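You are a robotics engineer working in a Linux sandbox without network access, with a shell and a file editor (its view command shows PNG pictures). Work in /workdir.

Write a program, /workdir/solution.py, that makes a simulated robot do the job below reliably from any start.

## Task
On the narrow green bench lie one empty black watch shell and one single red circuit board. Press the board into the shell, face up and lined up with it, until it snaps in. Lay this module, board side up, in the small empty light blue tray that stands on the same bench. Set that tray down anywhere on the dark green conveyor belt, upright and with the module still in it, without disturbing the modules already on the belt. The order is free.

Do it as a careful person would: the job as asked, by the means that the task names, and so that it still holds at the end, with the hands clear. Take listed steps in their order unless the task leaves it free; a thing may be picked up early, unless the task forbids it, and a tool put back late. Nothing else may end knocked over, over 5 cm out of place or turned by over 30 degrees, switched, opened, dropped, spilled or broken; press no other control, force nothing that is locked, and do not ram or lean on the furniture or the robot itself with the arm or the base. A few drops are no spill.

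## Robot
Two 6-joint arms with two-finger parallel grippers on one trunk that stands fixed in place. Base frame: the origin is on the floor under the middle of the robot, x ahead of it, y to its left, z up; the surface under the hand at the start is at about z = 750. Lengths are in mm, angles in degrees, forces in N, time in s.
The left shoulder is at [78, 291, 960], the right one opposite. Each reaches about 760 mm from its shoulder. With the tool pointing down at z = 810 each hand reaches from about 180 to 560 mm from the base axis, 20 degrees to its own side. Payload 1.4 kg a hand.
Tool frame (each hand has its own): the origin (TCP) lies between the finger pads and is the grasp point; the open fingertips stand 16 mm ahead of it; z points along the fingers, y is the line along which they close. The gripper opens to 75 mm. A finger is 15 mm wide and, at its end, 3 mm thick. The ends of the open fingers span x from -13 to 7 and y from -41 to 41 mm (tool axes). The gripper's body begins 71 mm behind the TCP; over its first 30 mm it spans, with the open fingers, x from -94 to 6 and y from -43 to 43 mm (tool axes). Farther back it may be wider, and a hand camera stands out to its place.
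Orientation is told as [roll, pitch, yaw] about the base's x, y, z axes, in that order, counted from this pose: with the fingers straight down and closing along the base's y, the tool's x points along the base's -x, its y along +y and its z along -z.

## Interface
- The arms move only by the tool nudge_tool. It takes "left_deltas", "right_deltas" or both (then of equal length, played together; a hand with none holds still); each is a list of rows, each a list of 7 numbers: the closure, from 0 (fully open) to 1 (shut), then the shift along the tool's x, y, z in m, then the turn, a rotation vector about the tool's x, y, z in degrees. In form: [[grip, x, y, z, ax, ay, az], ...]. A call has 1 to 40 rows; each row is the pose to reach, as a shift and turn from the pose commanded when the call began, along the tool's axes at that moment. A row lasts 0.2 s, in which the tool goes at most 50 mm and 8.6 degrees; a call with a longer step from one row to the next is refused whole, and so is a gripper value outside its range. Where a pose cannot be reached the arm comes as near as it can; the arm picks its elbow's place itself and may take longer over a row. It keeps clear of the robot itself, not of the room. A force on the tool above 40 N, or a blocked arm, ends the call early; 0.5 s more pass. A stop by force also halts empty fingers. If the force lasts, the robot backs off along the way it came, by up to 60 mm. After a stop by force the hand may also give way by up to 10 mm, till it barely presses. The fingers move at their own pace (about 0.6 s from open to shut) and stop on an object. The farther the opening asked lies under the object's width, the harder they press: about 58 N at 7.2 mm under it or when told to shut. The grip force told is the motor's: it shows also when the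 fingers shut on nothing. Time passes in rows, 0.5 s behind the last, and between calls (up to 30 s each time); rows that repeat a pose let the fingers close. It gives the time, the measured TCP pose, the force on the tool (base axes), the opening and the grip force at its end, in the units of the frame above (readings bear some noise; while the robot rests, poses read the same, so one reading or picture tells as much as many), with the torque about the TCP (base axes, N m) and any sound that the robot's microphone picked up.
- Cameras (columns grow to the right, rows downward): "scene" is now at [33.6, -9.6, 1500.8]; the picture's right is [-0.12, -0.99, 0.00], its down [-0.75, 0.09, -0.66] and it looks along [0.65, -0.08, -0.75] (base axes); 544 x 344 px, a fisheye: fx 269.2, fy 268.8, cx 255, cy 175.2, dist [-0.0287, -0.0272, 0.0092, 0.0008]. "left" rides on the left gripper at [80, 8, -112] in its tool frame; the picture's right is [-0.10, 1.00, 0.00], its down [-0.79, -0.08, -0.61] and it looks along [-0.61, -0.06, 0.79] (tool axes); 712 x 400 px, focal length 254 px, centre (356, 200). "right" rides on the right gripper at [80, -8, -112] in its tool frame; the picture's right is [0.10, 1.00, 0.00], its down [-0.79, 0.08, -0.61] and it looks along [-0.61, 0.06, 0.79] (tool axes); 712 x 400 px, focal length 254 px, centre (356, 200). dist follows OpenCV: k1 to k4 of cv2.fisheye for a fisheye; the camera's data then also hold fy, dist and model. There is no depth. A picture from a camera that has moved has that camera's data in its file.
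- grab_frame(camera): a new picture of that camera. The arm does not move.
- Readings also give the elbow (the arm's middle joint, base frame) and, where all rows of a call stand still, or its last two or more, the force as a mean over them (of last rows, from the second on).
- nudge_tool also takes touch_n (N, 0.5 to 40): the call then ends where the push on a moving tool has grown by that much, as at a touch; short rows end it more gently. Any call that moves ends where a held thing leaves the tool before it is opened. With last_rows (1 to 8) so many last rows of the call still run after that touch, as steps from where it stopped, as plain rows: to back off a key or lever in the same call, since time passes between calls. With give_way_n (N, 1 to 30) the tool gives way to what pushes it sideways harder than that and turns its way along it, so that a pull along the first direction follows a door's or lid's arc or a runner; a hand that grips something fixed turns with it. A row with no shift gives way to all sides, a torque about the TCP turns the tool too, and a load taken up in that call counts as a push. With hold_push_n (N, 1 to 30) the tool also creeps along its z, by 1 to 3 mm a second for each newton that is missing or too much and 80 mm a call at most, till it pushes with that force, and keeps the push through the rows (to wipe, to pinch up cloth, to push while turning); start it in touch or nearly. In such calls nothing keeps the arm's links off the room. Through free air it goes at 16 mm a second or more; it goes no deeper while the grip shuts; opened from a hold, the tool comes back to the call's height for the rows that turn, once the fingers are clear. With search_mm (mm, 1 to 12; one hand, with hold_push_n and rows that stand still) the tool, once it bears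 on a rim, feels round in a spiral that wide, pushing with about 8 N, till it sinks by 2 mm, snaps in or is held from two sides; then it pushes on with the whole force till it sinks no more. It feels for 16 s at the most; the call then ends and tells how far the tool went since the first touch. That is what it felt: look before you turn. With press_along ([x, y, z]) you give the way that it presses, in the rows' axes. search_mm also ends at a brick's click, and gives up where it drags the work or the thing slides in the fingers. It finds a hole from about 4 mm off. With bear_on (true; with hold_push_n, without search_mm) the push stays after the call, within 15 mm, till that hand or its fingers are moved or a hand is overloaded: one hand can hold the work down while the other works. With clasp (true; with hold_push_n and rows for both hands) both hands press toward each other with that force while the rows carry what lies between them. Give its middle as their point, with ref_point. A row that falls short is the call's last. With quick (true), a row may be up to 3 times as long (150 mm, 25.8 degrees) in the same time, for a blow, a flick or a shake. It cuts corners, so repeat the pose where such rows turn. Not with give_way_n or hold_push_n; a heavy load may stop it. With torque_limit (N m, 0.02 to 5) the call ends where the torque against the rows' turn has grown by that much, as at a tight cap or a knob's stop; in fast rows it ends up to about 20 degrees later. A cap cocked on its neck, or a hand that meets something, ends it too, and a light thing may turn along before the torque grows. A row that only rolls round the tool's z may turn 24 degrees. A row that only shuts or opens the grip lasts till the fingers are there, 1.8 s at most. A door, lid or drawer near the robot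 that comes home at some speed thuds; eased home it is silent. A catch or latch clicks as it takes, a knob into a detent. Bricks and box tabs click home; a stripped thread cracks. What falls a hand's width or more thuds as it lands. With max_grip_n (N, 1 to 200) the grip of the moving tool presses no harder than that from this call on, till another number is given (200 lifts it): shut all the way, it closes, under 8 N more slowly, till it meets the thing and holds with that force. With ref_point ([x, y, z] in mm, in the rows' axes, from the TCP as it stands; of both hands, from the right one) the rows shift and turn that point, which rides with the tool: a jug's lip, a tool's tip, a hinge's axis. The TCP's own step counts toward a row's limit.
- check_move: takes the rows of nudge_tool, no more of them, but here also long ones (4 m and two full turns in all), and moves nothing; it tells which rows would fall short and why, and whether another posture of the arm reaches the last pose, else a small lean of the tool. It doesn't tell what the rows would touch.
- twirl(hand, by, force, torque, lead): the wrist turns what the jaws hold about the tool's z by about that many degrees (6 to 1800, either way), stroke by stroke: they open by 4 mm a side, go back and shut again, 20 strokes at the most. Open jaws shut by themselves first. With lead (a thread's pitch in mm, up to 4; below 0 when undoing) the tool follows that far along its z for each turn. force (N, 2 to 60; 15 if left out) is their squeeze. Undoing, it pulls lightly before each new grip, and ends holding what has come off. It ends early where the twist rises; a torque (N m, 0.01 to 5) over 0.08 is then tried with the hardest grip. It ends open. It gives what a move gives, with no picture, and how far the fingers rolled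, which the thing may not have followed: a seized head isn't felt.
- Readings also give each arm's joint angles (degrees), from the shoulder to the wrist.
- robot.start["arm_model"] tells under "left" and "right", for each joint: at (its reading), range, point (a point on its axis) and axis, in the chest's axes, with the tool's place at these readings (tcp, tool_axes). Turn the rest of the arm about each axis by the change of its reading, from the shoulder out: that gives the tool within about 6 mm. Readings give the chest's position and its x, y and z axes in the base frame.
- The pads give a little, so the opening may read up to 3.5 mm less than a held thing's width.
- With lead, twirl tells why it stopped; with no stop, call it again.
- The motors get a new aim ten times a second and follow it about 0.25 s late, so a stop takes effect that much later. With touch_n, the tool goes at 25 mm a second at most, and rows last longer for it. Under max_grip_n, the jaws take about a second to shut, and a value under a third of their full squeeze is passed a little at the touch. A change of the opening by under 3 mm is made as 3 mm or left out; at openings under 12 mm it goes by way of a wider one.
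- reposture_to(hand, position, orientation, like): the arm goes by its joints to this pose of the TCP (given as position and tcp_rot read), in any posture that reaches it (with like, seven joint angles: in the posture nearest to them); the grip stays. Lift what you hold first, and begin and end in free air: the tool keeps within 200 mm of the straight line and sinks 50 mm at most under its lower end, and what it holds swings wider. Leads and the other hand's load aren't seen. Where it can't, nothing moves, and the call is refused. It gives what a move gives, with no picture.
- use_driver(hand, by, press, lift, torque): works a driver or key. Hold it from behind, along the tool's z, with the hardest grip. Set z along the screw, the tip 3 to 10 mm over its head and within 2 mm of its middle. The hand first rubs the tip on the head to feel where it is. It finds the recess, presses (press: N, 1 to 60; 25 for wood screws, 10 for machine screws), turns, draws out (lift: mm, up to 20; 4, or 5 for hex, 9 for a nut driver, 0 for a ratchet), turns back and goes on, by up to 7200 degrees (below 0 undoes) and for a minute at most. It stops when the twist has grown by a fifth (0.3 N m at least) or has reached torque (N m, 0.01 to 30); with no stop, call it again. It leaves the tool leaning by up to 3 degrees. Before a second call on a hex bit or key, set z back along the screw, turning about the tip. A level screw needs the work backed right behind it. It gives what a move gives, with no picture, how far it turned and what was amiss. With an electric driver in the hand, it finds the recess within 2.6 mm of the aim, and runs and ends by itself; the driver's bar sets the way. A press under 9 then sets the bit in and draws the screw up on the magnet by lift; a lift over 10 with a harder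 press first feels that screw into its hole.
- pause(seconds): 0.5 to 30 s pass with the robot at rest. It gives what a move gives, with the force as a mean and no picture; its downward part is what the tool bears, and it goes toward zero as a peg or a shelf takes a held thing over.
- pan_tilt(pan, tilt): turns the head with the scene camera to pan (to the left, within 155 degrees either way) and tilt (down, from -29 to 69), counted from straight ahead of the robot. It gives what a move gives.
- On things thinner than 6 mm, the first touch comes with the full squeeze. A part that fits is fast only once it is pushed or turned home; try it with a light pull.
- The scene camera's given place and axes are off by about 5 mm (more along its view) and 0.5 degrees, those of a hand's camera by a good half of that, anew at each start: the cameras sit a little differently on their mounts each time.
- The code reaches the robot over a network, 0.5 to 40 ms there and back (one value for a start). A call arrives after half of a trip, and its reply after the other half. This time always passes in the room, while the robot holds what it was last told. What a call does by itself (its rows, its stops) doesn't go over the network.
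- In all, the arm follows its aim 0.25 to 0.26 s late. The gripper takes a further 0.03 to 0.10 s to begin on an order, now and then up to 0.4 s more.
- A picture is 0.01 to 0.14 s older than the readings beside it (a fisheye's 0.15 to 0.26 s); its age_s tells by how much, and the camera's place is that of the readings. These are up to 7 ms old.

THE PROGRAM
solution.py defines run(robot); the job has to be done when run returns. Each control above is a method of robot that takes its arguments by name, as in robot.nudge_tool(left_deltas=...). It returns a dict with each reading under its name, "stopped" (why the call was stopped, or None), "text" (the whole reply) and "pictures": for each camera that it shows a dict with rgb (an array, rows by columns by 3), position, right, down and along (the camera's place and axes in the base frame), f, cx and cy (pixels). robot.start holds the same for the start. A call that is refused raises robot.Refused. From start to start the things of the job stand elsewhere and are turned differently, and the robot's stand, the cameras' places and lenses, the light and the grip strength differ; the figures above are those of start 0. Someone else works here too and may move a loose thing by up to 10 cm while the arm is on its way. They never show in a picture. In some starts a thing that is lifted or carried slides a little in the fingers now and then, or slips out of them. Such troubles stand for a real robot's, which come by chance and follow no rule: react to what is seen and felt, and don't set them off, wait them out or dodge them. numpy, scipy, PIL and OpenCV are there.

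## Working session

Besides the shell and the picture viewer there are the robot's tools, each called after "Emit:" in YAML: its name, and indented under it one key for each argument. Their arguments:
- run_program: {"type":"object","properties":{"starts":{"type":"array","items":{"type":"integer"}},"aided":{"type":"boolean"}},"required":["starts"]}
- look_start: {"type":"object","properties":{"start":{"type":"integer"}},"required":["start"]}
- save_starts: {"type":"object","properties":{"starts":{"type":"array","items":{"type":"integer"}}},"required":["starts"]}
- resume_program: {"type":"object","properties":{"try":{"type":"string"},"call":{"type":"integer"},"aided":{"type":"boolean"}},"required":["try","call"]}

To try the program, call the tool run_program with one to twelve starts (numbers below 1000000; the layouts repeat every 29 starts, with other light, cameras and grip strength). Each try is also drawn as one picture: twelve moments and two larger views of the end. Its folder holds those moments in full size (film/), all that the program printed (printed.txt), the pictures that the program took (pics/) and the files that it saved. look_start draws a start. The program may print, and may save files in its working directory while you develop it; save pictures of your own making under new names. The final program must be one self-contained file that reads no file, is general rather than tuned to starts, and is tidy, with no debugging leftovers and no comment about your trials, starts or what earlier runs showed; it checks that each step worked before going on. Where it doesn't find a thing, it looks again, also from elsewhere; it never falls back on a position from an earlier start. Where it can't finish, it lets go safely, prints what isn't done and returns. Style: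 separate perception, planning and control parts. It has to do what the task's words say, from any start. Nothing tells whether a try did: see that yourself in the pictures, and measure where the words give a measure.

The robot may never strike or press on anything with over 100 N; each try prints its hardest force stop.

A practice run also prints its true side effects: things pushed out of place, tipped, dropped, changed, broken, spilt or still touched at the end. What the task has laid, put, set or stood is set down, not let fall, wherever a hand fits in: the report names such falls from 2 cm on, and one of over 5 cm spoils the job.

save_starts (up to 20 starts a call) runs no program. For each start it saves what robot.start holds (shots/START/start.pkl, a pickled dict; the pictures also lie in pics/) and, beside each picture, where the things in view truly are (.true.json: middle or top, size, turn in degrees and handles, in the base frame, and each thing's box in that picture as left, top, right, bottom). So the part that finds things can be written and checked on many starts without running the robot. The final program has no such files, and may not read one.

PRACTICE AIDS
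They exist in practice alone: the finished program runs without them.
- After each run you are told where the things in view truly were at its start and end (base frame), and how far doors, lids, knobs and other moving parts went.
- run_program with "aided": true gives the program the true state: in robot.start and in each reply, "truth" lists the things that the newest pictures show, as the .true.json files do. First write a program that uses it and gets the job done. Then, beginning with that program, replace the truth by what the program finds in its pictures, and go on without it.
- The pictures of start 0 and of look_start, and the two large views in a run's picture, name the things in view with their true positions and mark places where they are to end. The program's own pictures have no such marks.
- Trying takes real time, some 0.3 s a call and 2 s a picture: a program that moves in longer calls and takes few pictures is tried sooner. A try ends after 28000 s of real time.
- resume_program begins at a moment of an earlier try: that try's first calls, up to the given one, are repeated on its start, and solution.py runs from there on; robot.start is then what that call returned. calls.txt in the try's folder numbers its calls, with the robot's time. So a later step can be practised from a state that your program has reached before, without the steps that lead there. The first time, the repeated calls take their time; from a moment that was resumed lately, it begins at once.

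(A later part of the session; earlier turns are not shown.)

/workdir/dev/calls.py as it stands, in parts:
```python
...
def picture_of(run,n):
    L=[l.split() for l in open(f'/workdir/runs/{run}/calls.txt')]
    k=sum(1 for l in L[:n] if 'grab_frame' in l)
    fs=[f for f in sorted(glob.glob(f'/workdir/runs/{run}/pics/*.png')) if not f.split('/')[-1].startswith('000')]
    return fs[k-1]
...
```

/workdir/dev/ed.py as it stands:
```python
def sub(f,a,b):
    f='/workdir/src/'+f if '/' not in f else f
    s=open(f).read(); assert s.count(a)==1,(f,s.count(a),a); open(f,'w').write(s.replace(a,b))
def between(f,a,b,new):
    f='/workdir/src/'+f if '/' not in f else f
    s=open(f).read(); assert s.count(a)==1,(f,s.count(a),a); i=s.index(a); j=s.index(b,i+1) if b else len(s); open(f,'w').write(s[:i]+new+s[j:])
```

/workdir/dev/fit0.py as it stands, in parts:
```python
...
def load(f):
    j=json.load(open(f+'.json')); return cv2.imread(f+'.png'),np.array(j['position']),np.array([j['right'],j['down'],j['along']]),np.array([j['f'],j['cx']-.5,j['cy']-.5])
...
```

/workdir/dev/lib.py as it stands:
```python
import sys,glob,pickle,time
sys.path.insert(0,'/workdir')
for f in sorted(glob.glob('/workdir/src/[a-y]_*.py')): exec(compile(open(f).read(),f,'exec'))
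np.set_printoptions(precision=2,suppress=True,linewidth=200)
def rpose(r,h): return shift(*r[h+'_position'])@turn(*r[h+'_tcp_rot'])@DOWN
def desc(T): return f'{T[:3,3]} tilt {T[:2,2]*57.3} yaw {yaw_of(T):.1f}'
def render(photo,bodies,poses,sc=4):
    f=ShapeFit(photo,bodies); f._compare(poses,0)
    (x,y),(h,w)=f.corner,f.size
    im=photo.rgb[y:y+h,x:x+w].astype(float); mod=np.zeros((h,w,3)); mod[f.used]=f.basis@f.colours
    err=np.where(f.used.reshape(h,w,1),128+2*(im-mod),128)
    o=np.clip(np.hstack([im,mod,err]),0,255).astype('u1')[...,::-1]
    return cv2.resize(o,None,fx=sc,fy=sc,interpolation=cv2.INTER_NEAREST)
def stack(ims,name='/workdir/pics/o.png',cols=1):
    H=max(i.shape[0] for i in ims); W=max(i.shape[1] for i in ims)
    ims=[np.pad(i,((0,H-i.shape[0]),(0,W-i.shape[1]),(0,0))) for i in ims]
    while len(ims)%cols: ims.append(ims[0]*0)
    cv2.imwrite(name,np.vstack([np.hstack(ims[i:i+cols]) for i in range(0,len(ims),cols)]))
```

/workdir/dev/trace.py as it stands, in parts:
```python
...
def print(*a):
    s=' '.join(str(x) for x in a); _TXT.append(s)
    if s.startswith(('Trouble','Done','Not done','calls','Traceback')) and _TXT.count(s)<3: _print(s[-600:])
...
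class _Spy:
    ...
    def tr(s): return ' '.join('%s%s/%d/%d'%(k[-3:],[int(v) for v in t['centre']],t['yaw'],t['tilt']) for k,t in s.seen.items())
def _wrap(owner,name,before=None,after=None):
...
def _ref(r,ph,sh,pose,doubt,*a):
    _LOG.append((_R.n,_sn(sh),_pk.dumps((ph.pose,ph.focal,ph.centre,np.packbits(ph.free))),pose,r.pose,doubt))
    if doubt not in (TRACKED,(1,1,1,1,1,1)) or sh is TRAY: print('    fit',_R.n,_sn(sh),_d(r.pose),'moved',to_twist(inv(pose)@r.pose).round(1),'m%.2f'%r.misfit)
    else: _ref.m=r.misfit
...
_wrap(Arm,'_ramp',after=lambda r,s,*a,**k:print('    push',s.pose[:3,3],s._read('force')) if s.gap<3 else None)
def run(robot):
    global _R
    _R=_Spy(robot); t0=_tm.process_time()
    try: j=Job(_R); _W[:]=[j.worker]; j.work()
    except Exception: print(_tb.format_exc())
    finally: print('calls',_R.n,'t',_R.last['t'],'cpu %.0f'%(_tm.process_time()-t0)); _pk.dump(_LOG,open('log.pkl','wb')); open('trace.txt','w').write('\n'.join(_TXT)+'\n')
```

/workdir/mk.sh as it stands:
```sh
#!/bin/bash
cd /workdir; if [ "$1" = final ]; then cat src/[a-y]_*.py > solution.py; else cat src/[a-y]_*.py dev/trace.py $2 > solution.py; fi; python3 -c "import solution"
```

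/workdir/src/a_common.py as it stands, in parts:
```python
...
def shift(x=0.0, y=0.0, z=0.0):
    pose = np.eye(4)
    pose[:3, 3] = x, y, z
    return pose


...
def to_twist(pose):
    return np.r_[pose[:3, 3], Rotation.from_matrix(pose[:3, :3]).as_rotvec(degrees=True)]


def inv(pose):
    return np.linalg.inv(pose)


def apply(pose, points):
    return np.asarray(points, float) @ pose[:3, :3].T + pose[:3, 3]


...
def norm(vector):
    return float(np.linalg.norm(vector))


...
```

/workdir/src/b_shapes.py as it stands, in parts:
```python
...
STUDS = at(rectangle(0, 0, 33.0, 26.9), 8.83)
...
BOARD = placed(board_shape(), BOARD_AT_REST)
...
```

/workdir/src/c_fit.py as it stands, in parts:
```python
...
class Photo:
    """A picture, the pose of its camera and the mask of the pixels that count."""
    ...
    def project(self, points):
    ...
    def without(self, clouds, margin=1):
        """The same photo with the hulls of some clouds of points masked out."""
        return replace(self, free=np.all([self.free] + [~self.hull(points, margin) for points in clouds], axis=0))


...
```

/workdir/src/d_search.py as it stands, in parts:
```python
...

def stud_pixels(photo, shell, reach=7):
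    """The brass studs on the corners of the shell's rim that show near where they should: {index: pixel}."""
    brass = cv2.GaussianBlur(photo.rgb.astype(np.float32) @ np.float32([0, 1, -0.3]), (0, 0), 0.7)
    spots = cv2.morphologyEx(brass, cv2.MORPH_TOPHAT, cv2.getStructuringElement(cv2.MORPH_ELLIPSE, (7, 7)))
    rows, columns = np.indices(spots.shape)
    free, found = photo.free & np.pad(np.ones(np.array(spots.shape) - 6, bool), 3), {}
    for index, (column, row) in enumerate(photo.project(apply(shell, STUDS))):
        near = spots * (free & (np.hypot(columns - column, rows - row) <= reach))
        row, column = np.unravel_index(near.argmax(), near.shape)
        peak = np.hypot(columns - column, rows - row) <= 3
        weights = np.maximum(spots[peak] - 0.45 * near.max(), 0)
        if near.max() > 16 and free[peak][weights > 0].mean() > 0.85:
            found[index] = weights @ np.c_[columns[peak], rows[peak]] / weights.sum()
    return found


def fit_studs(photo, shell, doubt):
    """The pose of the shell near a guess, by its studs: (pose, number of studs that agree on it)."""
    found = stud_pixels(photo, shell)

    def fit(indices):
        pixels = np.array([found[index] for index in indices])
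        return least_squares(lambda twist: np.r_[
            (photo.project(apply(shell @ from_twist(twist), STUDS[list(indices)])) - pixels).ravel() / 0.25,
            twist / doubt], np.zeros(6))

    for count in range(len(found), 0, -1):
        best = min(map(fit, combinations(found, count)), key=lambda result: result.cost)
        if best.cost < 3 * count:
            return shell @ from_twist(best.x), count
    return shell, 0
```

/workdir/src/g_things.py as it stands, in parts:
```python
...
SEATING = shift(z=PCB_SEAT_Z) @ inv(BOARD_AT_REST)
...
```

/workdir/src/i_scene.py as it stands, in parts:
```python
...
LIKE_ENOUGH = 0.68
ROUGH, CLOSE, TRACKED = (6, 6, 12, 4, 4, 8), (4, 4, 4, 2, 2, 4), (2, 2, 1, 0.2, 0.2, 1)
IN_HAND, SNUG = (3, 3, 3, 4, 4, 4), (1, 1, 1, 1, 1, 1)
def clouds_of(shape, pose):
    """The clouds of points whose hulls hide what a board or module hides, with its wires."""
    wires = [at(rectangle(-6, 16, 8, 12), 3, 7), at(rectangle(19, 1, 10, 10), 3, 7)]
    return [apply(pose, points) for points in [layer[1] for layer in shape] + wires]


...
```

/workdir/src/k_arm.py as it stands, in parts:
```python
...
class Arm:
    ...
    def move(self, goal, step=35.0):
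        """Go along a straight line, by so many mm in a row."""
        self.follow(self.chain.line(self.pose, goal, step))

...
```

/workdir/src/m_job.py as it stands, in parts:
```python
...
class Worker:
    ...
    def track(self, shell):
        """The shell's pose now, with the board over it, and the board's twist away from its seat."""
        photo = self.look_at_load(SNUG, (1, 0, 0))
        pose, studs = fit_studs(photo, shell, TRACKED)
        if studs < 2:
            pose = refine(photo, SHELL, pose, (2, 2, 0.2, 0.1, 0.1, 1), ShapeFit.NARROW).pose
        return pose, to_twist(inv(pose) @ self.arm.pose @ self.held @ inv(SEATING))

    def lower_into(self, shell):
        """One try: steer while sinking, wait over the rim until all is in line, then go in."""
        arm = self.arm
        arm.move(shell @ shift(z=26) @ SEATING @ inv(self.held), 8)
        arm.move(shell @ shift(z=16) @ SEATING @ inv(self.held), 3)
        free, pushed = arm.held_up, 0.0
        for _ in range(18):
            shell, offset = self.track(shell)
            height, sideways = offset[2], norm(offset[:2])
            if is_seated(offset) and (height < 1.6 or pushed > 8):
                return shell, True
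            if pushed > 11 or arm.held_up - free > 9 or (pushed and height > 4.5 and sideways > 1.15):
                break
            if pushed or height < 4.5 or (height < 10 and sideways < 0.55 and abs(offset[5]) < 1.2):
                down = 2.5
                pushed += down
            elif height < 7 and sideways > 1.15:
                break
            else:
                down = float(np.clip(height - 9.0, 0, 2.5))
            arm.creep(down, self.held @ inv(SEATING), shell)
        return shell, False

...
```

```bash
cd /workdir && python3 - <<'E'
exec(open('/workdir/dev/ed.py').read())
between('d_search.py','def stud_pixels','def fit_studs','''def stud_pixels(photo, shell, reach=16):
    """The brass studs on the corners of the shell's rim that show near where they should: {index: pixel}."""
    brass = cv2.GaussianBlur(photo.rgb.astype(np.float32) @ np.float32([0, 1, -0.3]), (0, 0), 0.7)
    spots = cv2.morphologyEx(brass, cv2.MORPH_TOPHAT, cv2.getStructuringElement(cv2.MORPH_ELLIPSE, (7, 7)))
    rows, columns = np.indices(spots.shape)
    free, found = photo.free & np.pad(np.ones(np.array(spots.shape) - 6, bool), 3), {}
    expected, slips = photo.project(apply(shell, STUDS)), np.array(list(product(range(-reach, reach + 1), repeat=2)))
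    nearby = cv2.remap(cv2.dilate(spots * free, np.ones((3, 3))), np.float32(expected + slips[:, None]), None,
                       cv2.INTER_NEAREST)
    slip = slips[(np.sqrt(nearby).sum(1) - 0.25 * np.linalg.norm(slips, axis=1)).argmax()]
    for index, (column, row) in enumerate(expected + slip):
        near = spots * (free & (np.hypot(columns - column, rows - row) <= 4.5))
        row, column = np.unravel_index(near.argmax(), near.shape)
        peak = np.hypot(columns - column, rows - row) <= 3
        weights = np.maximum(spots[peak] - 0.45 * near.max(), 0)
        if near.max() > 16 and free[peak][weights > 0].mean() > 0.85:
            found[index] = weights @ np.c_[columns[peak], rows[peak]] / weights.sum()
    return found


''')
sub('i_scene.py','(2, 2, 1, 0.2, 0.2, 1)','(3, 3, 1.2, 0.2, 0.2, 1.2)')
sub('/workdir/dev/trace.py',"def run(robot):","""def _lg(s):
    if 'truth' in _R.start and s.load:
        _R.grab_frame(camera=s.arm.hand); print('    release',s.load.name,_R.tr())
_wrap(Worker,'let_go',before=_lg)
def run(robot):""")
sub('/workdir/dev/trace.py',"(1,1,1,1,1,1))","SNUG)")
E
cat > dev/t12.py <<'E'
exec(open('/workdir/dev/lib.py').read())
from dev.calls import picture_of
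run=sys.argv[1]; LOG=pickle.load(open(f'/workdir/runs/{run}/log.pkl','rb'))
def photo(e):
    pose,f,c,fr=pickle.loads(e[2]); rgb=cv2.imread(picture_of(run,e[0]))[...,::-1].copy()
    return Photo(rgb,pose,f,c,None,np.unpackbits(fr)[:400*712].reshape(400,712)>0)
cur=None
for e in LOG:
    n,name,_,guess,res,doubt=e
    if name=='shell' and doubt==CLOSE: cur=fit_studs(photo(e),res,CLOSE)[0]
    if name=='board' and doubt==SNUG:
        cur,k=fit_studs(photo(e).without(clouds_of(BOARD,res),0),cur,TRACKED)
        print(n,k,to_twist(inv(cur)@res@inv(SEATING)))
E
export OMP_NUM_THREADS=1; python3 dev/t12.py 020_start1; python3 dev/t12.py 020_start14; ./mk.sh
```

```text
74 3 [ 7.74  1.64 15.32  0.5  -2.85 -0.21]
76 3 [ 8.18  3.21 12.86  1.39 -3.2   0.73]
78 3 [ 6.32  1.29 11.41  0.63 -2.63  1.39]
80 3 [ 4.24  0.65 10.87  0.46 -1.95  1.94]
82 3 [ 2.25 -0.12 11.49 -0.04 -1.51  1.43]
84 3 [ 0.03  0.51  9.08 -0.29 -0.89  0.71]
86 3 [-0.33  0.5   6.94 -1.07 -0.81  0.1 ]
88 2 [-0.22 -0.4   4.72 -2.39 -0.93 -0.27]
90 4 [ 0.04 -0.11  3.24 -2.65 -0.92  0.02]
92 4 [ 0.01 -0.06  3.12 -2.79 -0.92  0.06]
64 3 [ 1.17  4.46 14.95  0.18 -0.05 -0.68]
66 2 [ 3.71  3.2  10.29 -0.39 -0.06 -0.58]
68 3 [2.5  3.94 8.27 0.59 0.09 0.45]
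70 3 [ 0.85  1.78  8.38 -0.28  0.5   0.03]
72 2 [ 0.22  0.04  9.07 -1.13  0.68 -0.07]
74 2 [ 0.95  0.06  5.93 -1.04  0.89 -0.22]
76 2 [ 0.96  0.18  6.15 -0.81  1.25 -0.01]
78 2 [ 0.94  0.17  6.27 -0.66  1.77  0.15]
80 2 [ 0.9   0.26  6.19 -0.75  1.94 -0.05]
82 3 [ 0.81  0.39  6.32 -0.9   2.74  0.1 ]
86 2 [ 0.64 -0.51 16.84 -0.55 -0.03 -0.55]
88 2 [-0.37 -0.67 14.8  -0.46  0.38 -0.51]
90 3 [ 1.76  0.67 10.55 -0.11  0.27  0.09]
92 2 [ 0.89 -0.61  9.35 -0.17  0.63 -0.17]
94 2 [ 1.5  -0.23  8.67  0.15  0.56 -0.03]
96 3 [-0.64  0.44  9.08  0.34  1.4   0.31]
98 2 [-0.26 -0.64  8.02 -0.14  1.16 -0.01]
100 3 [0.33 0.28 5.45 0.11 1.49 0.2 ]
102 4 [-0.1   0.29  3.84  0.78  0.79 -0.14]
104 3 [0.02 0.15 1.9  1.48 0.71 0.19]
106 3 [-0.02  0.08  1.09  1.54  0.7   0.2 ]
```

```bash
cd /workdir && python3 - <<'E'
exec(open('/workdir/dev/ed.py').read())
sub('m_job.py','''        arm.move(shell @ shift(z=26) @ SEATING @ inv(self.held), 8)
''','''        arm.move(shell @ shift(z=26) @ SEATING @ inv(self.held), 8)
        shell, _ = self.track(shell)
''')
sub('d_search.py','reach=16','reach=18')
E
./mk.sh
```

```text
(no output)
```

Emit:
run_program:
  starts: [0,4,5,6,7,8,9,10,11,12]
  aided: true

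```text
start 0: the program ran to its end; ended at 228 s after 191 calls; force stops 0; side effects: none; picture: runs/021_start0/film.png
truly, at the start (base frame, mm): wet-glued watch module middle [258.0, -46.0, 755.0], turned 126.0 degrees; small light blue tray top [294.0, 184.0, 754.0], turned 165.0 degrees; small light blue tray middle [294.0, 184.0, 774.0], turned 165.0 degrees; green conveyor belt middle [666.0, 0.0, 711.0], turned 90.0 degrees; wet-glued red circuit board middle [362.0, -127.0, 754.0], turned 90.0 degrees; red circuit board middle [274.0, -386.0, 792.0], turned 118.0 degrees; red circuit board middle [243.0, -378.0, 779.0], turned 26.0 degrees; red circuit board middle [235.0, -389.0, 786.0], turned 68.0 degrees; red circuit board middle [332.0, -396.0, 782.0], turned 158.0 degrees; red circuit board middle [310.0, -397.0, 786.0], turned 84.0 degrees; fitted red circuit board middle [569.0, 223.0, 752.0], turned -94.0 degrees; fitted red circuit board middle [551.0, -208.0, 758.0], turned 125.0 degrees; red circuit board middle [349.0, -413.0, 801.0], turned 38.0 degrees; black watch module middle [578.0, 236.0, 751.0], turned -94.0 degrees; red circuit board middle [229.0, -404.0, 794.0], turned -158.0 degrees; black watch module middle [553.0, -223.0, 751.0], turned 125.0 degrees
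truly, at the end (base frame, mm): wet-glued watch module middle [606.0, 16.0, 755.0], turned 47.0 degrees; small light blue tray top [608.0, 25.0, 750.0], turned 46.0 degrees; small light blue tray middle [608.0, 25.0, 770.0], turned 46.0 degrees; green conveyor belt middle [666.0, 0.0, 711.0], turned 90.0 degrees; red circuit board middle [234.0, -493.0, 796.0], turned 111.0 degrees; red circuit board middle [249.0, -483.0, 786.0], turned 137.0 degrees; red circuit board middle [229.0, -404.0, 794.0], turned -158.0 degrees; red circuit board middle [219.0, -519.0, 781.0], turned -176.0 degrees; red circuit board middle [253.0, -426.0, 786.0], turned -60.0 degrees; red circuit board middle [248.0, -479.0, 780.0], turned 11.0 degrees; red circuit board middle [226.0, -520.0, 776.0], turned -163.0 degrees; red circuit board middle [255.0, -420.0, 789.0], turned 23.0 degrees; red circuit board middle [263.0, -522.0, 788.0], turned -104.0 degrees; red circuit board middle [252.0, -412.0, 783.0], turned -45.0 degrees; red circuit board middle [251.0, -436.0, 775.0], turned -57.0 degrees; red circuit board middle [235.0, -389.0, 786.0], turned 68.0 degrees
Trouble: the tray is no longer where it was
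Done: the tray stands on the belt with the module in it.
calls 191 t 228.1 cpu 24

start 4: the program ran to its end; ended at 251 s after 241 calls; force stops 0; side effects: none; picture: runs/021_start4/film.png
truly, at the start (base frame, mm): wet-glued watch module middle [363.0, -24.0, 755.0], turned 12.0 degrees; small light blue tray top [359.0, 113.0, 754.0], turned 43.0 degrees; small light blue tray middle [359.0, 113.0, 774.0], turned 43.0 degrees; green conveyor belt middle [715.0, 0.0, 711.0], turned 90.0 degrees; wet-glued red circuit board middle [413.0, -127.0, 754.0], turned 90.0 degrees; red circuit board middle [285.0, -389.0, 786.0], turned 68.0 degrees; red circuit board middle [324.0, -386.0, 792.0], turned 118.0 degrees; red circuit board middle [293.0, -378.0, 779.0], turned 26.0 degrees; red circuit board middle [279.0, -404.0, 794.0], turned -158.0 degrees; red circuit board middle [360.0, -397.0, 786.0], turned 84.0 degrees; red circuit board middle [382.0, -396.0, 782.0], turned 158.0 degrees; red circuit board middle [305.0, -420.0, 789.0], turned 23.0 degrees; red circuit board middle [302.0, -412.0, 783.0], turned -45.0 degrees; red circuit board middle [303.0, -426.0, 786.0], turned -60.0 degrees; red circuit board middle [399.0, -412.0, 801.0], turned 38.0 degrees; red circuit board middle [387.0, -418.0, 785.0], turned -24.0 degrees
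truly, at the end (base frame, mm): wet-glued watch module middle [628.0, 84.0, 755.0], turned -91.0 degrees; small light blue tray top [639.0, 63.0, 750.0], turned 93.0 degrees; small light blue tray middle [639.0, 63.0, 770.0], turned 93.0 degrees; green conveyor belt middle [715.0, 0.0, 711.0], turned 90.0 degrees; red circuit board middle [284.0, -493.0, 796.0], turned 111.0 degrees; red circuit board middle [279.0, -404.0, 794.0], turned -158.0 degrees; red circuit board middle [269.0, -519.0, 781.0], turned -176.0 degrees; red circuit board middle [299.0, -483.0, 786.0], turned 137.0 degrees; red circuit board middle [276.0, -520.0, 776.0], turned -163.0 degrees; red circuit board middle [303.0, -426.0, 786.0], turned -60.0 degrees; red circuit board middle [285.0, -389.0, 786.0], turned 68.0 degrees; red circuit board middle [299.0, -479.0, 780.0], turned 11.0 degrees; red circuit board middle [305.0, -420.0, 789.0], turned 23.0 degrees; red circuit board middle [302.0, -412.0, 783.0], turned -45.0 degrees; red circuit board middle [301.0, -435.0, 775.0], turned -57.0 degrees; red circuit board middle [313.0, -521.0, 788.0], turned -104.0 degrees
Trouble: the tray is no longer where it was
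Done: the tray stands on the belt with the module in it.
calls 241 t 251.1 cpu 31

start 5: the program ran to its end; ended at 191 s after 177 calls; force stops 0; side effects: none; picture: runs/021_start5/film.png
truly, at the start (base frame, mm): wet-glued watch module middle [303.0, -119.0, 755.0], turned -121.0 degrees; small light blue tray top [321.0, 50.0, 754.0], turned 99.0 degrees; small light blue tray middle [321.0, 50.0, 774.0], turned 99.0 degrees; green conveyor belt middle [666.0, 0.0, 711.0], turned 90.0 degrees; wet-glued red circuit board middle [362.0, -127.0, 754.0], turned 90.0 degrees; red circuit board middle [274.0, -386.0, 792.0], turned 118.0 degrees; red circuit board middle [243.0, -378.0, 779.0], turned 26.0 degrees; red circuit board middle [235.0, -389.0, 786.0], turned 68.0 degrees; red circuit board middle [332.0, -396.0, 782.0], turned 158.0 degrees; red circuit board middle [310.0, -397.0, 786.0], turned 84.0 degrees; fitted red circuit board middle [551.0, -208.0, 758.0], turned 125.0 degrees; red circuit board middle [349.0, -413.0, 801.0], turned 38.0 degrees; red circuit board middle [229.0, -404.0, 794.0], turned -158.0 degrees; red circuit board middle [337.0, -418.0, 785.0], turned -24.0 degrees; red circuit board middle [255.0, -420.0, 789.0], turned 23.0 degrees; black watch module middle [553.0, -223.0, 751.0], turned 125.0 degrees
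truly, at the end (base frame, mm): wet-glued watch module middle [601.0, 15.0, 755.0], turned 50.0 degrees; small light blue tray top [611.0, 36.0, 750.0], turned 50.0 degrees; small light blue tray middle [611.0, 36.0, 770.0], turned 50.0 degrees; green conveyor belt middle [666.0, 0.0, 711.0], turned 90.0 degrees; red circuit board middle [234.0, -493.0, 796.0], turned 111.0 degrees; red circuit board middle [229.0, -404.0, 794.0], turned -158.0 degrees; red circuit board middle [249.0, -483.0, 786.0], turned 137.0 degrees; red circuit board middle [253.0, -426.0, 786.0], turned -60.0 degrees; red circuit board middle [219.0, -519.0, 781.0], turned -176.0 degrees; red circuit board middle [248.0, -479.0, 780.0], turned 11.0 degrees; red circuit board middle [255.0, -420.0, 789.0], turned 23.0 degrees; red circuit board middle [226.0, -520.0, 776.0], turned -163.0 degrees; red circuit board middle [252.0, -412.0, 783.0], turned -45.0 degrees; red circuit board middle [251.0, -436.0, 775.0], turned -57.0 degrees; red circuit board middle [235.0, -389.0, 786.0], turned 68.0 degrees; red circuit board middle [263.0, -522.0, 788.0], turned -104.0 degrees
Done: the tray stands on the belt with the module in it.
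calls 177 t 190.8 cpu 22

start 6: the program ran to its end; ended at 320 s after 287 calls; force stops 0; side effects: none; picture: runs/021_start6/film.png
truly, at the start (base frame, mm): wet-glued watch module middle [381.0, -60.0, 755.0], turned 163.0 degrees; small light blue tray top [336.0, 160.0, 754.0], turned 99.0 degrees; small light blue tray middle [336.0, 160.0, 774.0], turned 99.0 degrees; green conveyor belt middle [666.0, -50.0, 711.0], turned 90.0 degrees; wet-glued red circuit board middle [363.0, -177.0, 754.0], turned 90.0 degrees; red circuit board middle [274.0, -436.0, 792.0], turned 118.0 degrees; red circuit board middle [243.0, -428.0, 779.0], turned 26.0 degrees; red circuit board middle [235.0, -439.0, 786.0], turned 68.0 degrees; red circuit board middle [310.0, -447.0, 786.0], turned 84.0 degrees; red circuit board middle [332.0, -446.0, 782.0], turned 158.0 degrees; fitted red circuit board middle [569.0, 173.0, 752.0], turned -94.0 degrees; red circuit board middle [229.0, -454.0, 794.0], turned -158.0 degrees; fitted red circuit board middle [551.0, -257.0, 758.0], turned 125.0 degrees; red circuit board middle [349.0, -462.0, 801.0], turned 38.0 degrees; black watch module middle [578.0, 187.0, 751.0], turned -94.0 degrees; red circuit board middle [255.0, -470.0, 789.0], turned 23.0 degrees
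truly, at the end (base frame, mm): wet-glued watch module middle [641.0, 30.0, 755.0], turned -138.0 degrees; small light blue tray top [630.0, 9.0, 750.0], turned 43.0 degrees; small light blue tray middle [630.0, 9.0, 770.0], turned 43.0 degrees; green conveyor belt middle [666.0, -50.0, 711.0], turned 90.0 degrees; red circuit board middle [229.0, -454.0, 794.0], turned -158.0 degrees; red circuit board middle [235.0, -439.0, 786.0], turned 68.0 degrees; red circuit board middle [253.0, -476.0, 786.0], turned -60.0 degrees; red circuit board middle [255.0, -470.0, 789.0], turned 23.0 degrees; red circuit board middle [274.0, -436.0, 792.0], turned 118.0 degrees; red circuit board middle [252.0, -462.0, 783.0], turned -45.0 degrees; red circuit board middle [243.0, -428.0, 779.0], turned 26.0 degrees; red circuit board middle [251.0, -485.0, 775.0], turned -57.0 degrees; red circuit board middle [234.0, -543.0, 796.0], turned 111.0 degrees; red circuit board middle [249.0, -533.0, 786.0], turned 137.0 degrees; red circuit board middle [249.0, -529.0, 780.0], turned 11.0 degrees; red circuit board middle [308.0, -494.0, 789.0], turned -180.0 degrees
Trouble: the tray did not come up with the hand
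Trouble: the tray did not come up with the hand
Done: the tray stands on the belt with the module in it.
calls 287 t 320.2 cpu 31

start 7: the program ran to its end; ended at 282 s after 277 calls; force stops 0; side effects: none; picture: runs/021_start7/film.png
truly, at the start (base frame, mm): wet-glued watch module middle [316.0, -192.0, 755.0], turned -156.0 degrees; small light blue tray top [309.0, -18.0, 754.0], turned 102.0 degrees; small light blue tray middle [309.0, -18.0, 774.0], turned 102.0 degrees; green conveyor belt middle [666.0, -150.0, 711.0], turned 90.0 degrees; wet-glued red circuit board middle [362.0, -277.0, 754.0], turned 90.0 degrees; red circuit board middle [274.0, -536.0, 792.0], turned 118.0 degrees; fitted red circuit board middle [551.0, -358.0, 758.0], turned 125.0 degrees; red circuit board middle [243.0, -528.0, 779.0], turned 26.0 degrees; red circuit board middle [235.0, -539.0, 786.0], turned 68.0 degrees; red circuit board middle [332.0, -546.0, 782.0], turned 158.0 degrees; red circuit board middle [310.0, -547.0, 786.0], turned 84.0 degrees; black watch module middle [553.0, -373.0, 751.0], turned 125.0 degrees; red circuit board middle [349.0, -563.0, 801.0], turned 38.0 degrees; red circuit board middle [229.0, -554.0, 794.0], turned -158.0 degrees; red circuit board middle [255.0, -570.0, 789.0], turned 23.0 degrees; red circuit board middle [337.0, -568.0, 785.0], turned -24.0 degrees
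truly, at the end (base frame, mm): wet-glued watch module middle [571.0, -195.0, 755.0], turned -5.0 degrees; small light blue tray top [592.0, -194.0, 750.0], turned -5.0 degrees; small light blue tray middle [592.0, -194.0, 770.0], turned -5.0 degrees; green conveyor belt middle [666.0, -150.0, 711.0], turned 90.0 degrees; red circuit board middle [235.0, -539.0, 786.0], turned 68.0 degrees; red circuit board middle [274.0, -536.0, 792.0], turned 118.0 degrees; red circuit board middle [229.0, -554.0, 794.0], turned -158.0 degrees; red circuit board middle [243.0, -528.0, 779.0], turned 26.0 degrees; red circuit board middle [255.0, -570.0, 789.0], turned 23.0 degrees; red circuit board middle [253.0, -576.0, 786.0], turned -60.0 degrees; red circuit board middle [252.0, -562.0, 783.0], turned -45.0 degrees; red circuit board middle [251.0, -586.0, 775.0], turned -57.0 degrees; red circuit board middle [310.0, -547.0, 786.0], turned 84.0 degrees; red circuit board middle [332.0, -546.0, 782.0], turned 158.0 degrees; black tweezers middle [300.0, 400.0, 755.0], turned 90.0 degrees; red circuit board middle [308.0, -594.0, 789.0], turned -180.0 degrees
Trouble: the fingers did not get round the shell
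Done: the tray stands on the belt with the module in it.
calls 277 t 282.4 cpu 35

start 8: the program ran to its end; ended at 225 s after 196 calls; force stops 0; side effects: none; picture: runs/021_start8/film.png
truly, at the start (base frame, mm): wet-glued watch module middle [324.0, -47.0, 755.0], turned 143.0 degrees; small light blue tray top [410.0, 177.0, 754.0], turned -110.0 degrees; small light blue tray middle [410.0, 177.0, 774.0], turned -110.0 degrees; green conveyor belt middle [716.0, 0.0, 711.0], turned 90.0 degrees; wet-glued red circuit board middle [412.0, -127.0, 754.0], turned 90.0 degrees; red circuit board middle [324.0, -386.0, 792.0], turned 118.0 degrees; fitted red circuit board middle [619.0, 223.0, 752.0], turned -94.0 degrees; red circuit board middle [285.0, -389.0, 786.0], turned 68.0 degrees; red circuit board middle [293.0, -378.0, 779.0], turned 26.0 degrees; black watch module middle [628.0, 236.0, 751.0], turned -94.0 degrees; red circuit board middle [360.0, -397.0, 786.0], turned 84.0 degrees; red circuit board middle [382.0, -396.0, 782.0], turned 158.0 degrees; red circuit board middle [279.0, -404.0, 794.0], turned -158.0 degrees; red circuit board middle [305.0, -420.0, 789.0], turned 23.0 degrees; red circuit board middle [302.0, -412.0, 783.0], turned -45.0 degrees; red circuit board middle [303.0, -426.0, 786.0], turned -60.0 degrees
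truly, at the end (base frame, mm): wet-glued watch module middle [641.0, 67.0, 755.0], turned -89.0 degrees; small light blue tray top [645.0, 65.0, 750.0], turned -88.0 degrees; small light blue tray middle [645.0, 65.0, 770.0], turned -88.0 degrees; green conveyor belt middle [716.0, 0.0, 711.0], turned 90.0 degrees; red circuit board middle [284.0, -493.0, 796.0], turned 111.0 degrees; red circuit board middle [269.0, -519.0, 781.0], turned -176.0 degrees; red circuit board middle [279.0, -404.0, 794.0], turned -158.0 degrees; red circuit board middle [299.0, -483.0, 786.0], turned 137.0 degrees; red circuit board middle [276.0, -520.0, 776.0], turned -163.0 degrees; red circuit board middle [298.0, -479.0, 780.0], turned 11.0 degrees; red circuit board middle [303.0, -426.0, 786.0], turned -60.0 degrees; red circuit board middle [285.0, -389.0, 786.0], turned 68.0 degrees; red circuit board middle [305.0, -420.0, 789.0], turned 23.0 degrees; red circuit board middle [302.0, -412.0, 783.0], turned -45.0 degrees; red circuit board middle [313.0, -522.0, 788.0], turned -104.0 degrees; red circuit board middle [285.0, -527.0, 779.0], turned -76.0 degrees
Trouble: the fingers did not get round the module
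Trouble: the fingers did not get round the module
Done: the tray stands on the belt with the module in it.
calls 196 t 224.9 cpu 26

start 9: the program ran to its end; ended at 286 s after 299 calls; force stops 0; side effects: none; picture: runs/021_start9/film.png
truly, at the start (base frame, mm): wet-glued watch module middle [404.0, -81.0, 755.0], turned -118.0 degrees; small light blue tray top [370.0, 152.0, 754.0], turned 65.0 degrees; small light blue tray middle [370.0, 152.0, 774.0], turned 65.0 degrees; green conveyor belt middle [716.0, -50.0, 711.0], turned 90.0 degrees; wet-glued red circuit board middle [412.0, -177.0, 754.0], turned 90.0 degrees; red circuit board middle [324.0, -436.0, 792.0], turned 118.0 degrees; red circuit board middle [293.0, -428.0, 779.0], turned 26.0 degrees; red circuit board middle [285.0, -439.0, 786.0], turned 68.0 degrees; red circuit board middle [360.0, -447.0, 786.0], turned 84.0 degrees; red circuit board middle [382.0, -446.0, 782.0], turned 158.0 degrees; red circuit board middle [279.0, -454.0, 794.0], turned -158.0 degrees; red circuit board middle [399.0, -463.0, 801.0], turned 38.0 degrees; red circuit board middle [305.0, -470.0, 789.0], turned 23.0 degrees; red circuit board middle [302.0, -462.0, 783.0], turned -45.0 degrees; red circuit board middle [303.0, -476.0, 786.0], turned -60.0 degrees; red circuit board middle [387.0, -468.0, 785.0], turned -24.0 degrees
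truly, at the end (base frame, mm): wet-glued watch module middle [616.0, -25.0, 755.0], turned 85.0 degrees; small light blue tray top [621.0, -1.0, 750.0], turned 82.0 degrees; small light blue tray middle [621.0, -1.0, 770.0], turned 82.0 degrees; green conveyor belt middle [716.0, -50.0, 711.0], turned 90.0 degrees; red circuit board middle [279.0, -454.0, 794.0], turned -158.0 degrees; red circuit board middle [285.0, -439.0, 786.0], turned 68.0 degrees; red circuit board middle [284.0, -543.0, 796.0], turned 111.0 degrees; red circuit board middle [303.0, -476.0, 786.0], turned -60.0 degrees; red circuit board middle [305.0, -470.0, 789.0], turned 23.0 degrees; red circuit board middle [302.0, -462.0, 783.0], turned -45.0 degrees; red circuit board middle [299.0, -533.0, 786.0], turned 137.0 degrees; red circuit board middle [269.0, -569.0, 781.0], turned -176.0 degrees; red circuit board middle [293.0, -428.0, 779.0], turned 26.0 degrees; red circuit board middle [324.0, -436.0, 792.0], turned 118.0 degrees; red circuit board middle [301.0, -486.0, 775.0], turned -57.0 degrees; red circuit board middle [298.0, -529.0, 780.0], turned 11.0 degrees
Trouble: stopped in row 6 (right hand): the held thing left the tool; the commanded pose is now the measured one
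Done: the tray stands on the belt with the module in it.
calls 299 t 285.8 cpu 31

start 10: the program ran to its end; ended at 209 s after 180 calls; force stops 0; side effects: none; picture: runs/021_start10/film.png
truly, at the start (base frame, mm): wet-glued watch module middle [329.0, -41.0, 755.0], turned 40.0 degrees; small light blue tray top [377.0, 95.0, 754.0], turned 154.0 degrees; small light blue tray middle [377.0, 95.0, 774.0], turned 154.0 degrees; green conveyor belt middle [716.0, 0.0, 711.0], turned 90.0 degrees; wet-glued red circuit board middle [412.0, -127.0, 754.0], turned 90.0 degrees; red circuit board middle [324.0, -386.0, 792.0], turned 118.0 degrees; red circuit board middle [293.0, -378.0, 779.0], turned 26.0 degrees; red circuit board middle [285.0, -389.0, 786.0], turned 68.0 degrees; red circuit board middle [382.0, -396.0, 782.0], turned 158.0 degrees; red circuit board middle [360.0, -397.0, 786.0], turned 84.0 degrees; red circuit board middle [399.0, -413.0, 801.0], turned 38.0 degrees; red circuit board middle [279.0, -404.0, 794.0], turned -158.0 degrees; red circuit board middle [305.0, -420.0, 789.0], turned 23.0 degrees; red circuit board middle [387.0, -418.0, 785.0], turned -24.0 degrees; red circuit board middle [303.0, -426.0, 786.0], turned -60.0 degrees; red circuit board middle [302.0, -412.0, 783.0], turned -45.0 degrees
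truly, at the end (base frame, mm): wet-glued watch module middle [616.0, 89.0, 755.0], turned -10.0 degrees; small light blue tray top [647.0, 89.0, 750.0], turned 169.0 degrees; small light blue tray middle [647.0, 89.0, 770.0], turned 169.0 degrees; green conveyor belt middle [716.0, 0.0, 711.0], turned 90.0 degrees; red circuit board middle [284.0, -493.0, 796.0], turned 111.0 degrees; red circuit board middle [269.0, -519.0, 781.0], turned -176.0 degrees; red circuit board middle [279.0, -404.0, 794.0], turned -158.0 degrees; red circuit board middle [299.0, -483.0, 786.0], turned 137.0 degrees; red circuit board middle [276.0, -520.0, 776.0], turned -163.0 degrees; red circuit board middle [298.0, -479.0, 780.0], turned 11.0 degrees; red circuit board middle [303.0, -426.0, 786.0], turned -60.0 degrees; red circuit board middle [285.0, -389.0, 786.0], turned 68.0 degrees; red circuit board middle [305.0, -420.0, 789.0], turned 23.0 degrees; red circuit board middle [302.0, -412.0, 783.0], turned -45.0 degrees; red circuit board middle [301.0, -436.0, 775.0], turned -57.0 degrees; red circuit board middle [313.0, -522.0, 788.0], turned -104.0 degrees
Trouble: the tray is no longer where it was
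Done: the tray stands on the belt with the module in it.
calls 180 t 208.9 cpu 22

start 11: the program ran to its end; ended at 213 s after 198 calls; force stops 0; side effects: none; picture: runs/021_start11/film.png
truly, at the start (base frame, mm): wet-glued watch module middle [364.0, -52.0, 755.0], turned 149.0 degrees; small light blue tray top [397.0, 188.0, 754.0], turned -40.0 degrees; small light blue tray middle [397.0, 188.0, 774.0], turned -40.0 degrees; green conveyor belt middle [716.0, 0.0, 711.0], turned 90.0 degrees; wet-glued red circuit board middle [412.0, -127.0, 754.0], turned 90.0 degrees; red circuit board middle [324.0, -386.0, 792.0], turned 118.0 degrees; red circuit board middle [285.0, -389.0, 786.0], turned 68.0 degrees; red circuit board middle [293.0, -378.0, 779.0], turned 26.0 degrees; red circuit board middle [360.0, -397.0, 786.0], turned 84.0 degrees; red circuit board middle [382.0, -396.0, 782.0], turned 158.0 degrees; red circuit board middle [279.0, -404.0, 794.0], turned -158.0 degrees; red circuit board middle [305.0, -420.0, 789.0], turned 23.0 degrees; red circuit board middle [302.0, -412.0, 783.0], turned -45.0 degrees; red circuit board middle [303.0, -426.0, 786.0], turned -60.0 degrees; red circuit board middle [399.0, -413.0, 801.0], turned 38.0 degrees; red circuit board middle [387.0, -418.0, 785.0], turned -24.0 degrees
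truly, at the end (base frame, mm): wet-glued watch module middle [625.0, -47.0, 755.0], turned -82.0 degrees; small light blue tray top [635.0, -70.0, 750.0], turned -81.0 degrees; small light blue tray middle [635.0, -70.0, 770.0], turned -81.0 degrees; green conveyor belt middle [716.0, 0.0, 711.0], turned 90.0 degrees; red circuit board middle [284.0, -493.0, 796.0], turned 111.0 degrees; red circuit board middle [279.0, -404.0, 794.0], turned -158.0 degrees; red circuit board middle [269.0, -519.0, 781.0], turned -176.0 degrees; red circuit board middle [299.0, -483.0, 786.0], turned 137.0 degrees; red circuit board middle [303.0, -426.0, 786.0], turned -60.0 degrees; red circuit board middle [285.0, -389.0, 786.0], turned 68.0 degrees; red circuit board middle [305.0, -420.0, 789.0], turned 23.0 degrees; red circuit board middle [298.0, -479.0, 780.0], turned 11.0 degrees; red circuit board middle [302.0, -412.0, 783.0], turned -45.0 degrees; red circuit board middle [301.0, -436.0, 775.0], turned -57.0 degrees; red circuit board middle [313.0, -522.0, 788.0], turned -104.0 degrees; red circuit board middle [324.0, -386.0, 792.0], turned 118.0 degrees
Done: the tray stands on the belt with the module in it.
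calls 198 t 212.6 cpu 22

start 12: the program ran to its end; ended at 241 s after 219 calls; force stops 0; side effects: none; picture: runs/021_start12/film.png
truly, at the start (base frame, mm): wet-glued watch module middle [349.0, -36.0, 755.0], turned -165.0 degrees; small light blue tray top [300.0, 101.0, 754.0], turned -80.0 degrees; small light blue tray middle [300.0, 101.0, 774.0], turned -80.0 degrees; green conveyor belt middle [666.0, 0.0, 711.0], turned 90.0 degrees; wet-glued red circuit board middle [362.0, -127.0, 754.0], turned 90.0 degrees; red circuit board middle [274.0, -386.0, 792.0], turned 118.0 degrees; red circuit board middle [243.0, -378.0, 779.0], turned 26.0 degrees; red circuit board middle [235.0, -389.0, 786.0], turned 68.0 degrees; red circuit board middle [332.0, -396.0, 782.0], turned 158.0 degrees; red circuit board middle [310.0, -397.0, 786.0], turned 84.0 degrees; red circuit board middle [349.0, -413.0, 801.0], turned 38.0 degrees; red circuit board middle [229.0, -404.0, 794.0], turned -158.0 degrees; fitted red circuit board middle [551.0, -208.0, 758.0], turned 125.0 degrees; red circuit board middle [255.0, -420.0, 789.0], turned 23.0 degrees; red circuit board middle [337.0, -418.0, 785.0], turned -24.0 degrees; red circuit board middle [252.0, -412.0, 783.0], turned -45.0 degrees
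truly, at the end (base frame, mm): wet-glued watch module middle [619.0, 99.0, 755.0], turned 179.0 degrees; small light blue tray top [594.0, 93.0, 750.0], turned 180.0 degrees; small light blue tray middle [594.0, 93.0, 770.0], turned 180.0 degrees; green conveyor belt middle [666.0, 0.0, 711.0], turned 90.0 degrees; red circuit board middle [234.0, -493.0, 796.0], turned 111.0 degrees; red circuit board middle [229.0, -404.0, 794.0], turned -158.0 degrees; red circuit board middle [249.0, -483.0, 786.0], turned 137.0 degrees; red circuit board middle [219.0, -519.0, 781.0], turned -176.0 degrees; red circuit board middle [253.0, -426.0, 786.0], turned -60.0 degrees; red circuit board middle [248.0, -479.0, 780.0], turned 11.0 degrees; red circuit board middle [226.0, -520.0, 776.0], turned -163.0 degrees; red circuit board middle [255.0, -420.0, 789.0], turned 23.0 degrees; red circuit board middle [252.0, -412.0, 783.0], turned -45.0 degrees; red circuit board middle [263.0, -522.0, 788.0], turned -104.0 degrees; red circuit board middle [251.0, -436.0, 775.0], turned -57.0 degrees; red circuit board middle [235.0, -389.0, 786.0], turned 68.0 degrees
Trouble: the shell did not come up with the hand
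Done: the tray stands on the belt with the module in it.
calls 219 t 240.7 cpu 26
```

```bash
cd /workdir; ls; wc -l src/*.py; ls runs | tail -30
```

```text
dev
mk.sh
mont.py
p.sh
pics
q.sh
runs
shots
solution.py
src
start0
tab.py
zoom.py
  109 src/a_common.py
   98 src/b_shapes.py
  241 src/c_fit.py
  164 src/d_search.py
   81 src/e_layout.py
   81 src/f_chain.py
   78 src/g_things.py
  226 src/h_plan.py
  131 src/i_scene.py
  145 src/k_arm.py
  367 src/m_job.py
 1721 total
014_start14
014_start18
014_start19
014_start22
014_start23
014_start27
014_start3
014_start7
015_start17
016_start17
017_start17
018_start17
019_start14
019_start2
019_start23
019_start3
020_start1
020_start14
020_start2
020_start3
021_start0
021_start10
021_start11
021_start12
021_start4
021_start5
021_start6
021_start7
021_start8
021_start9
```

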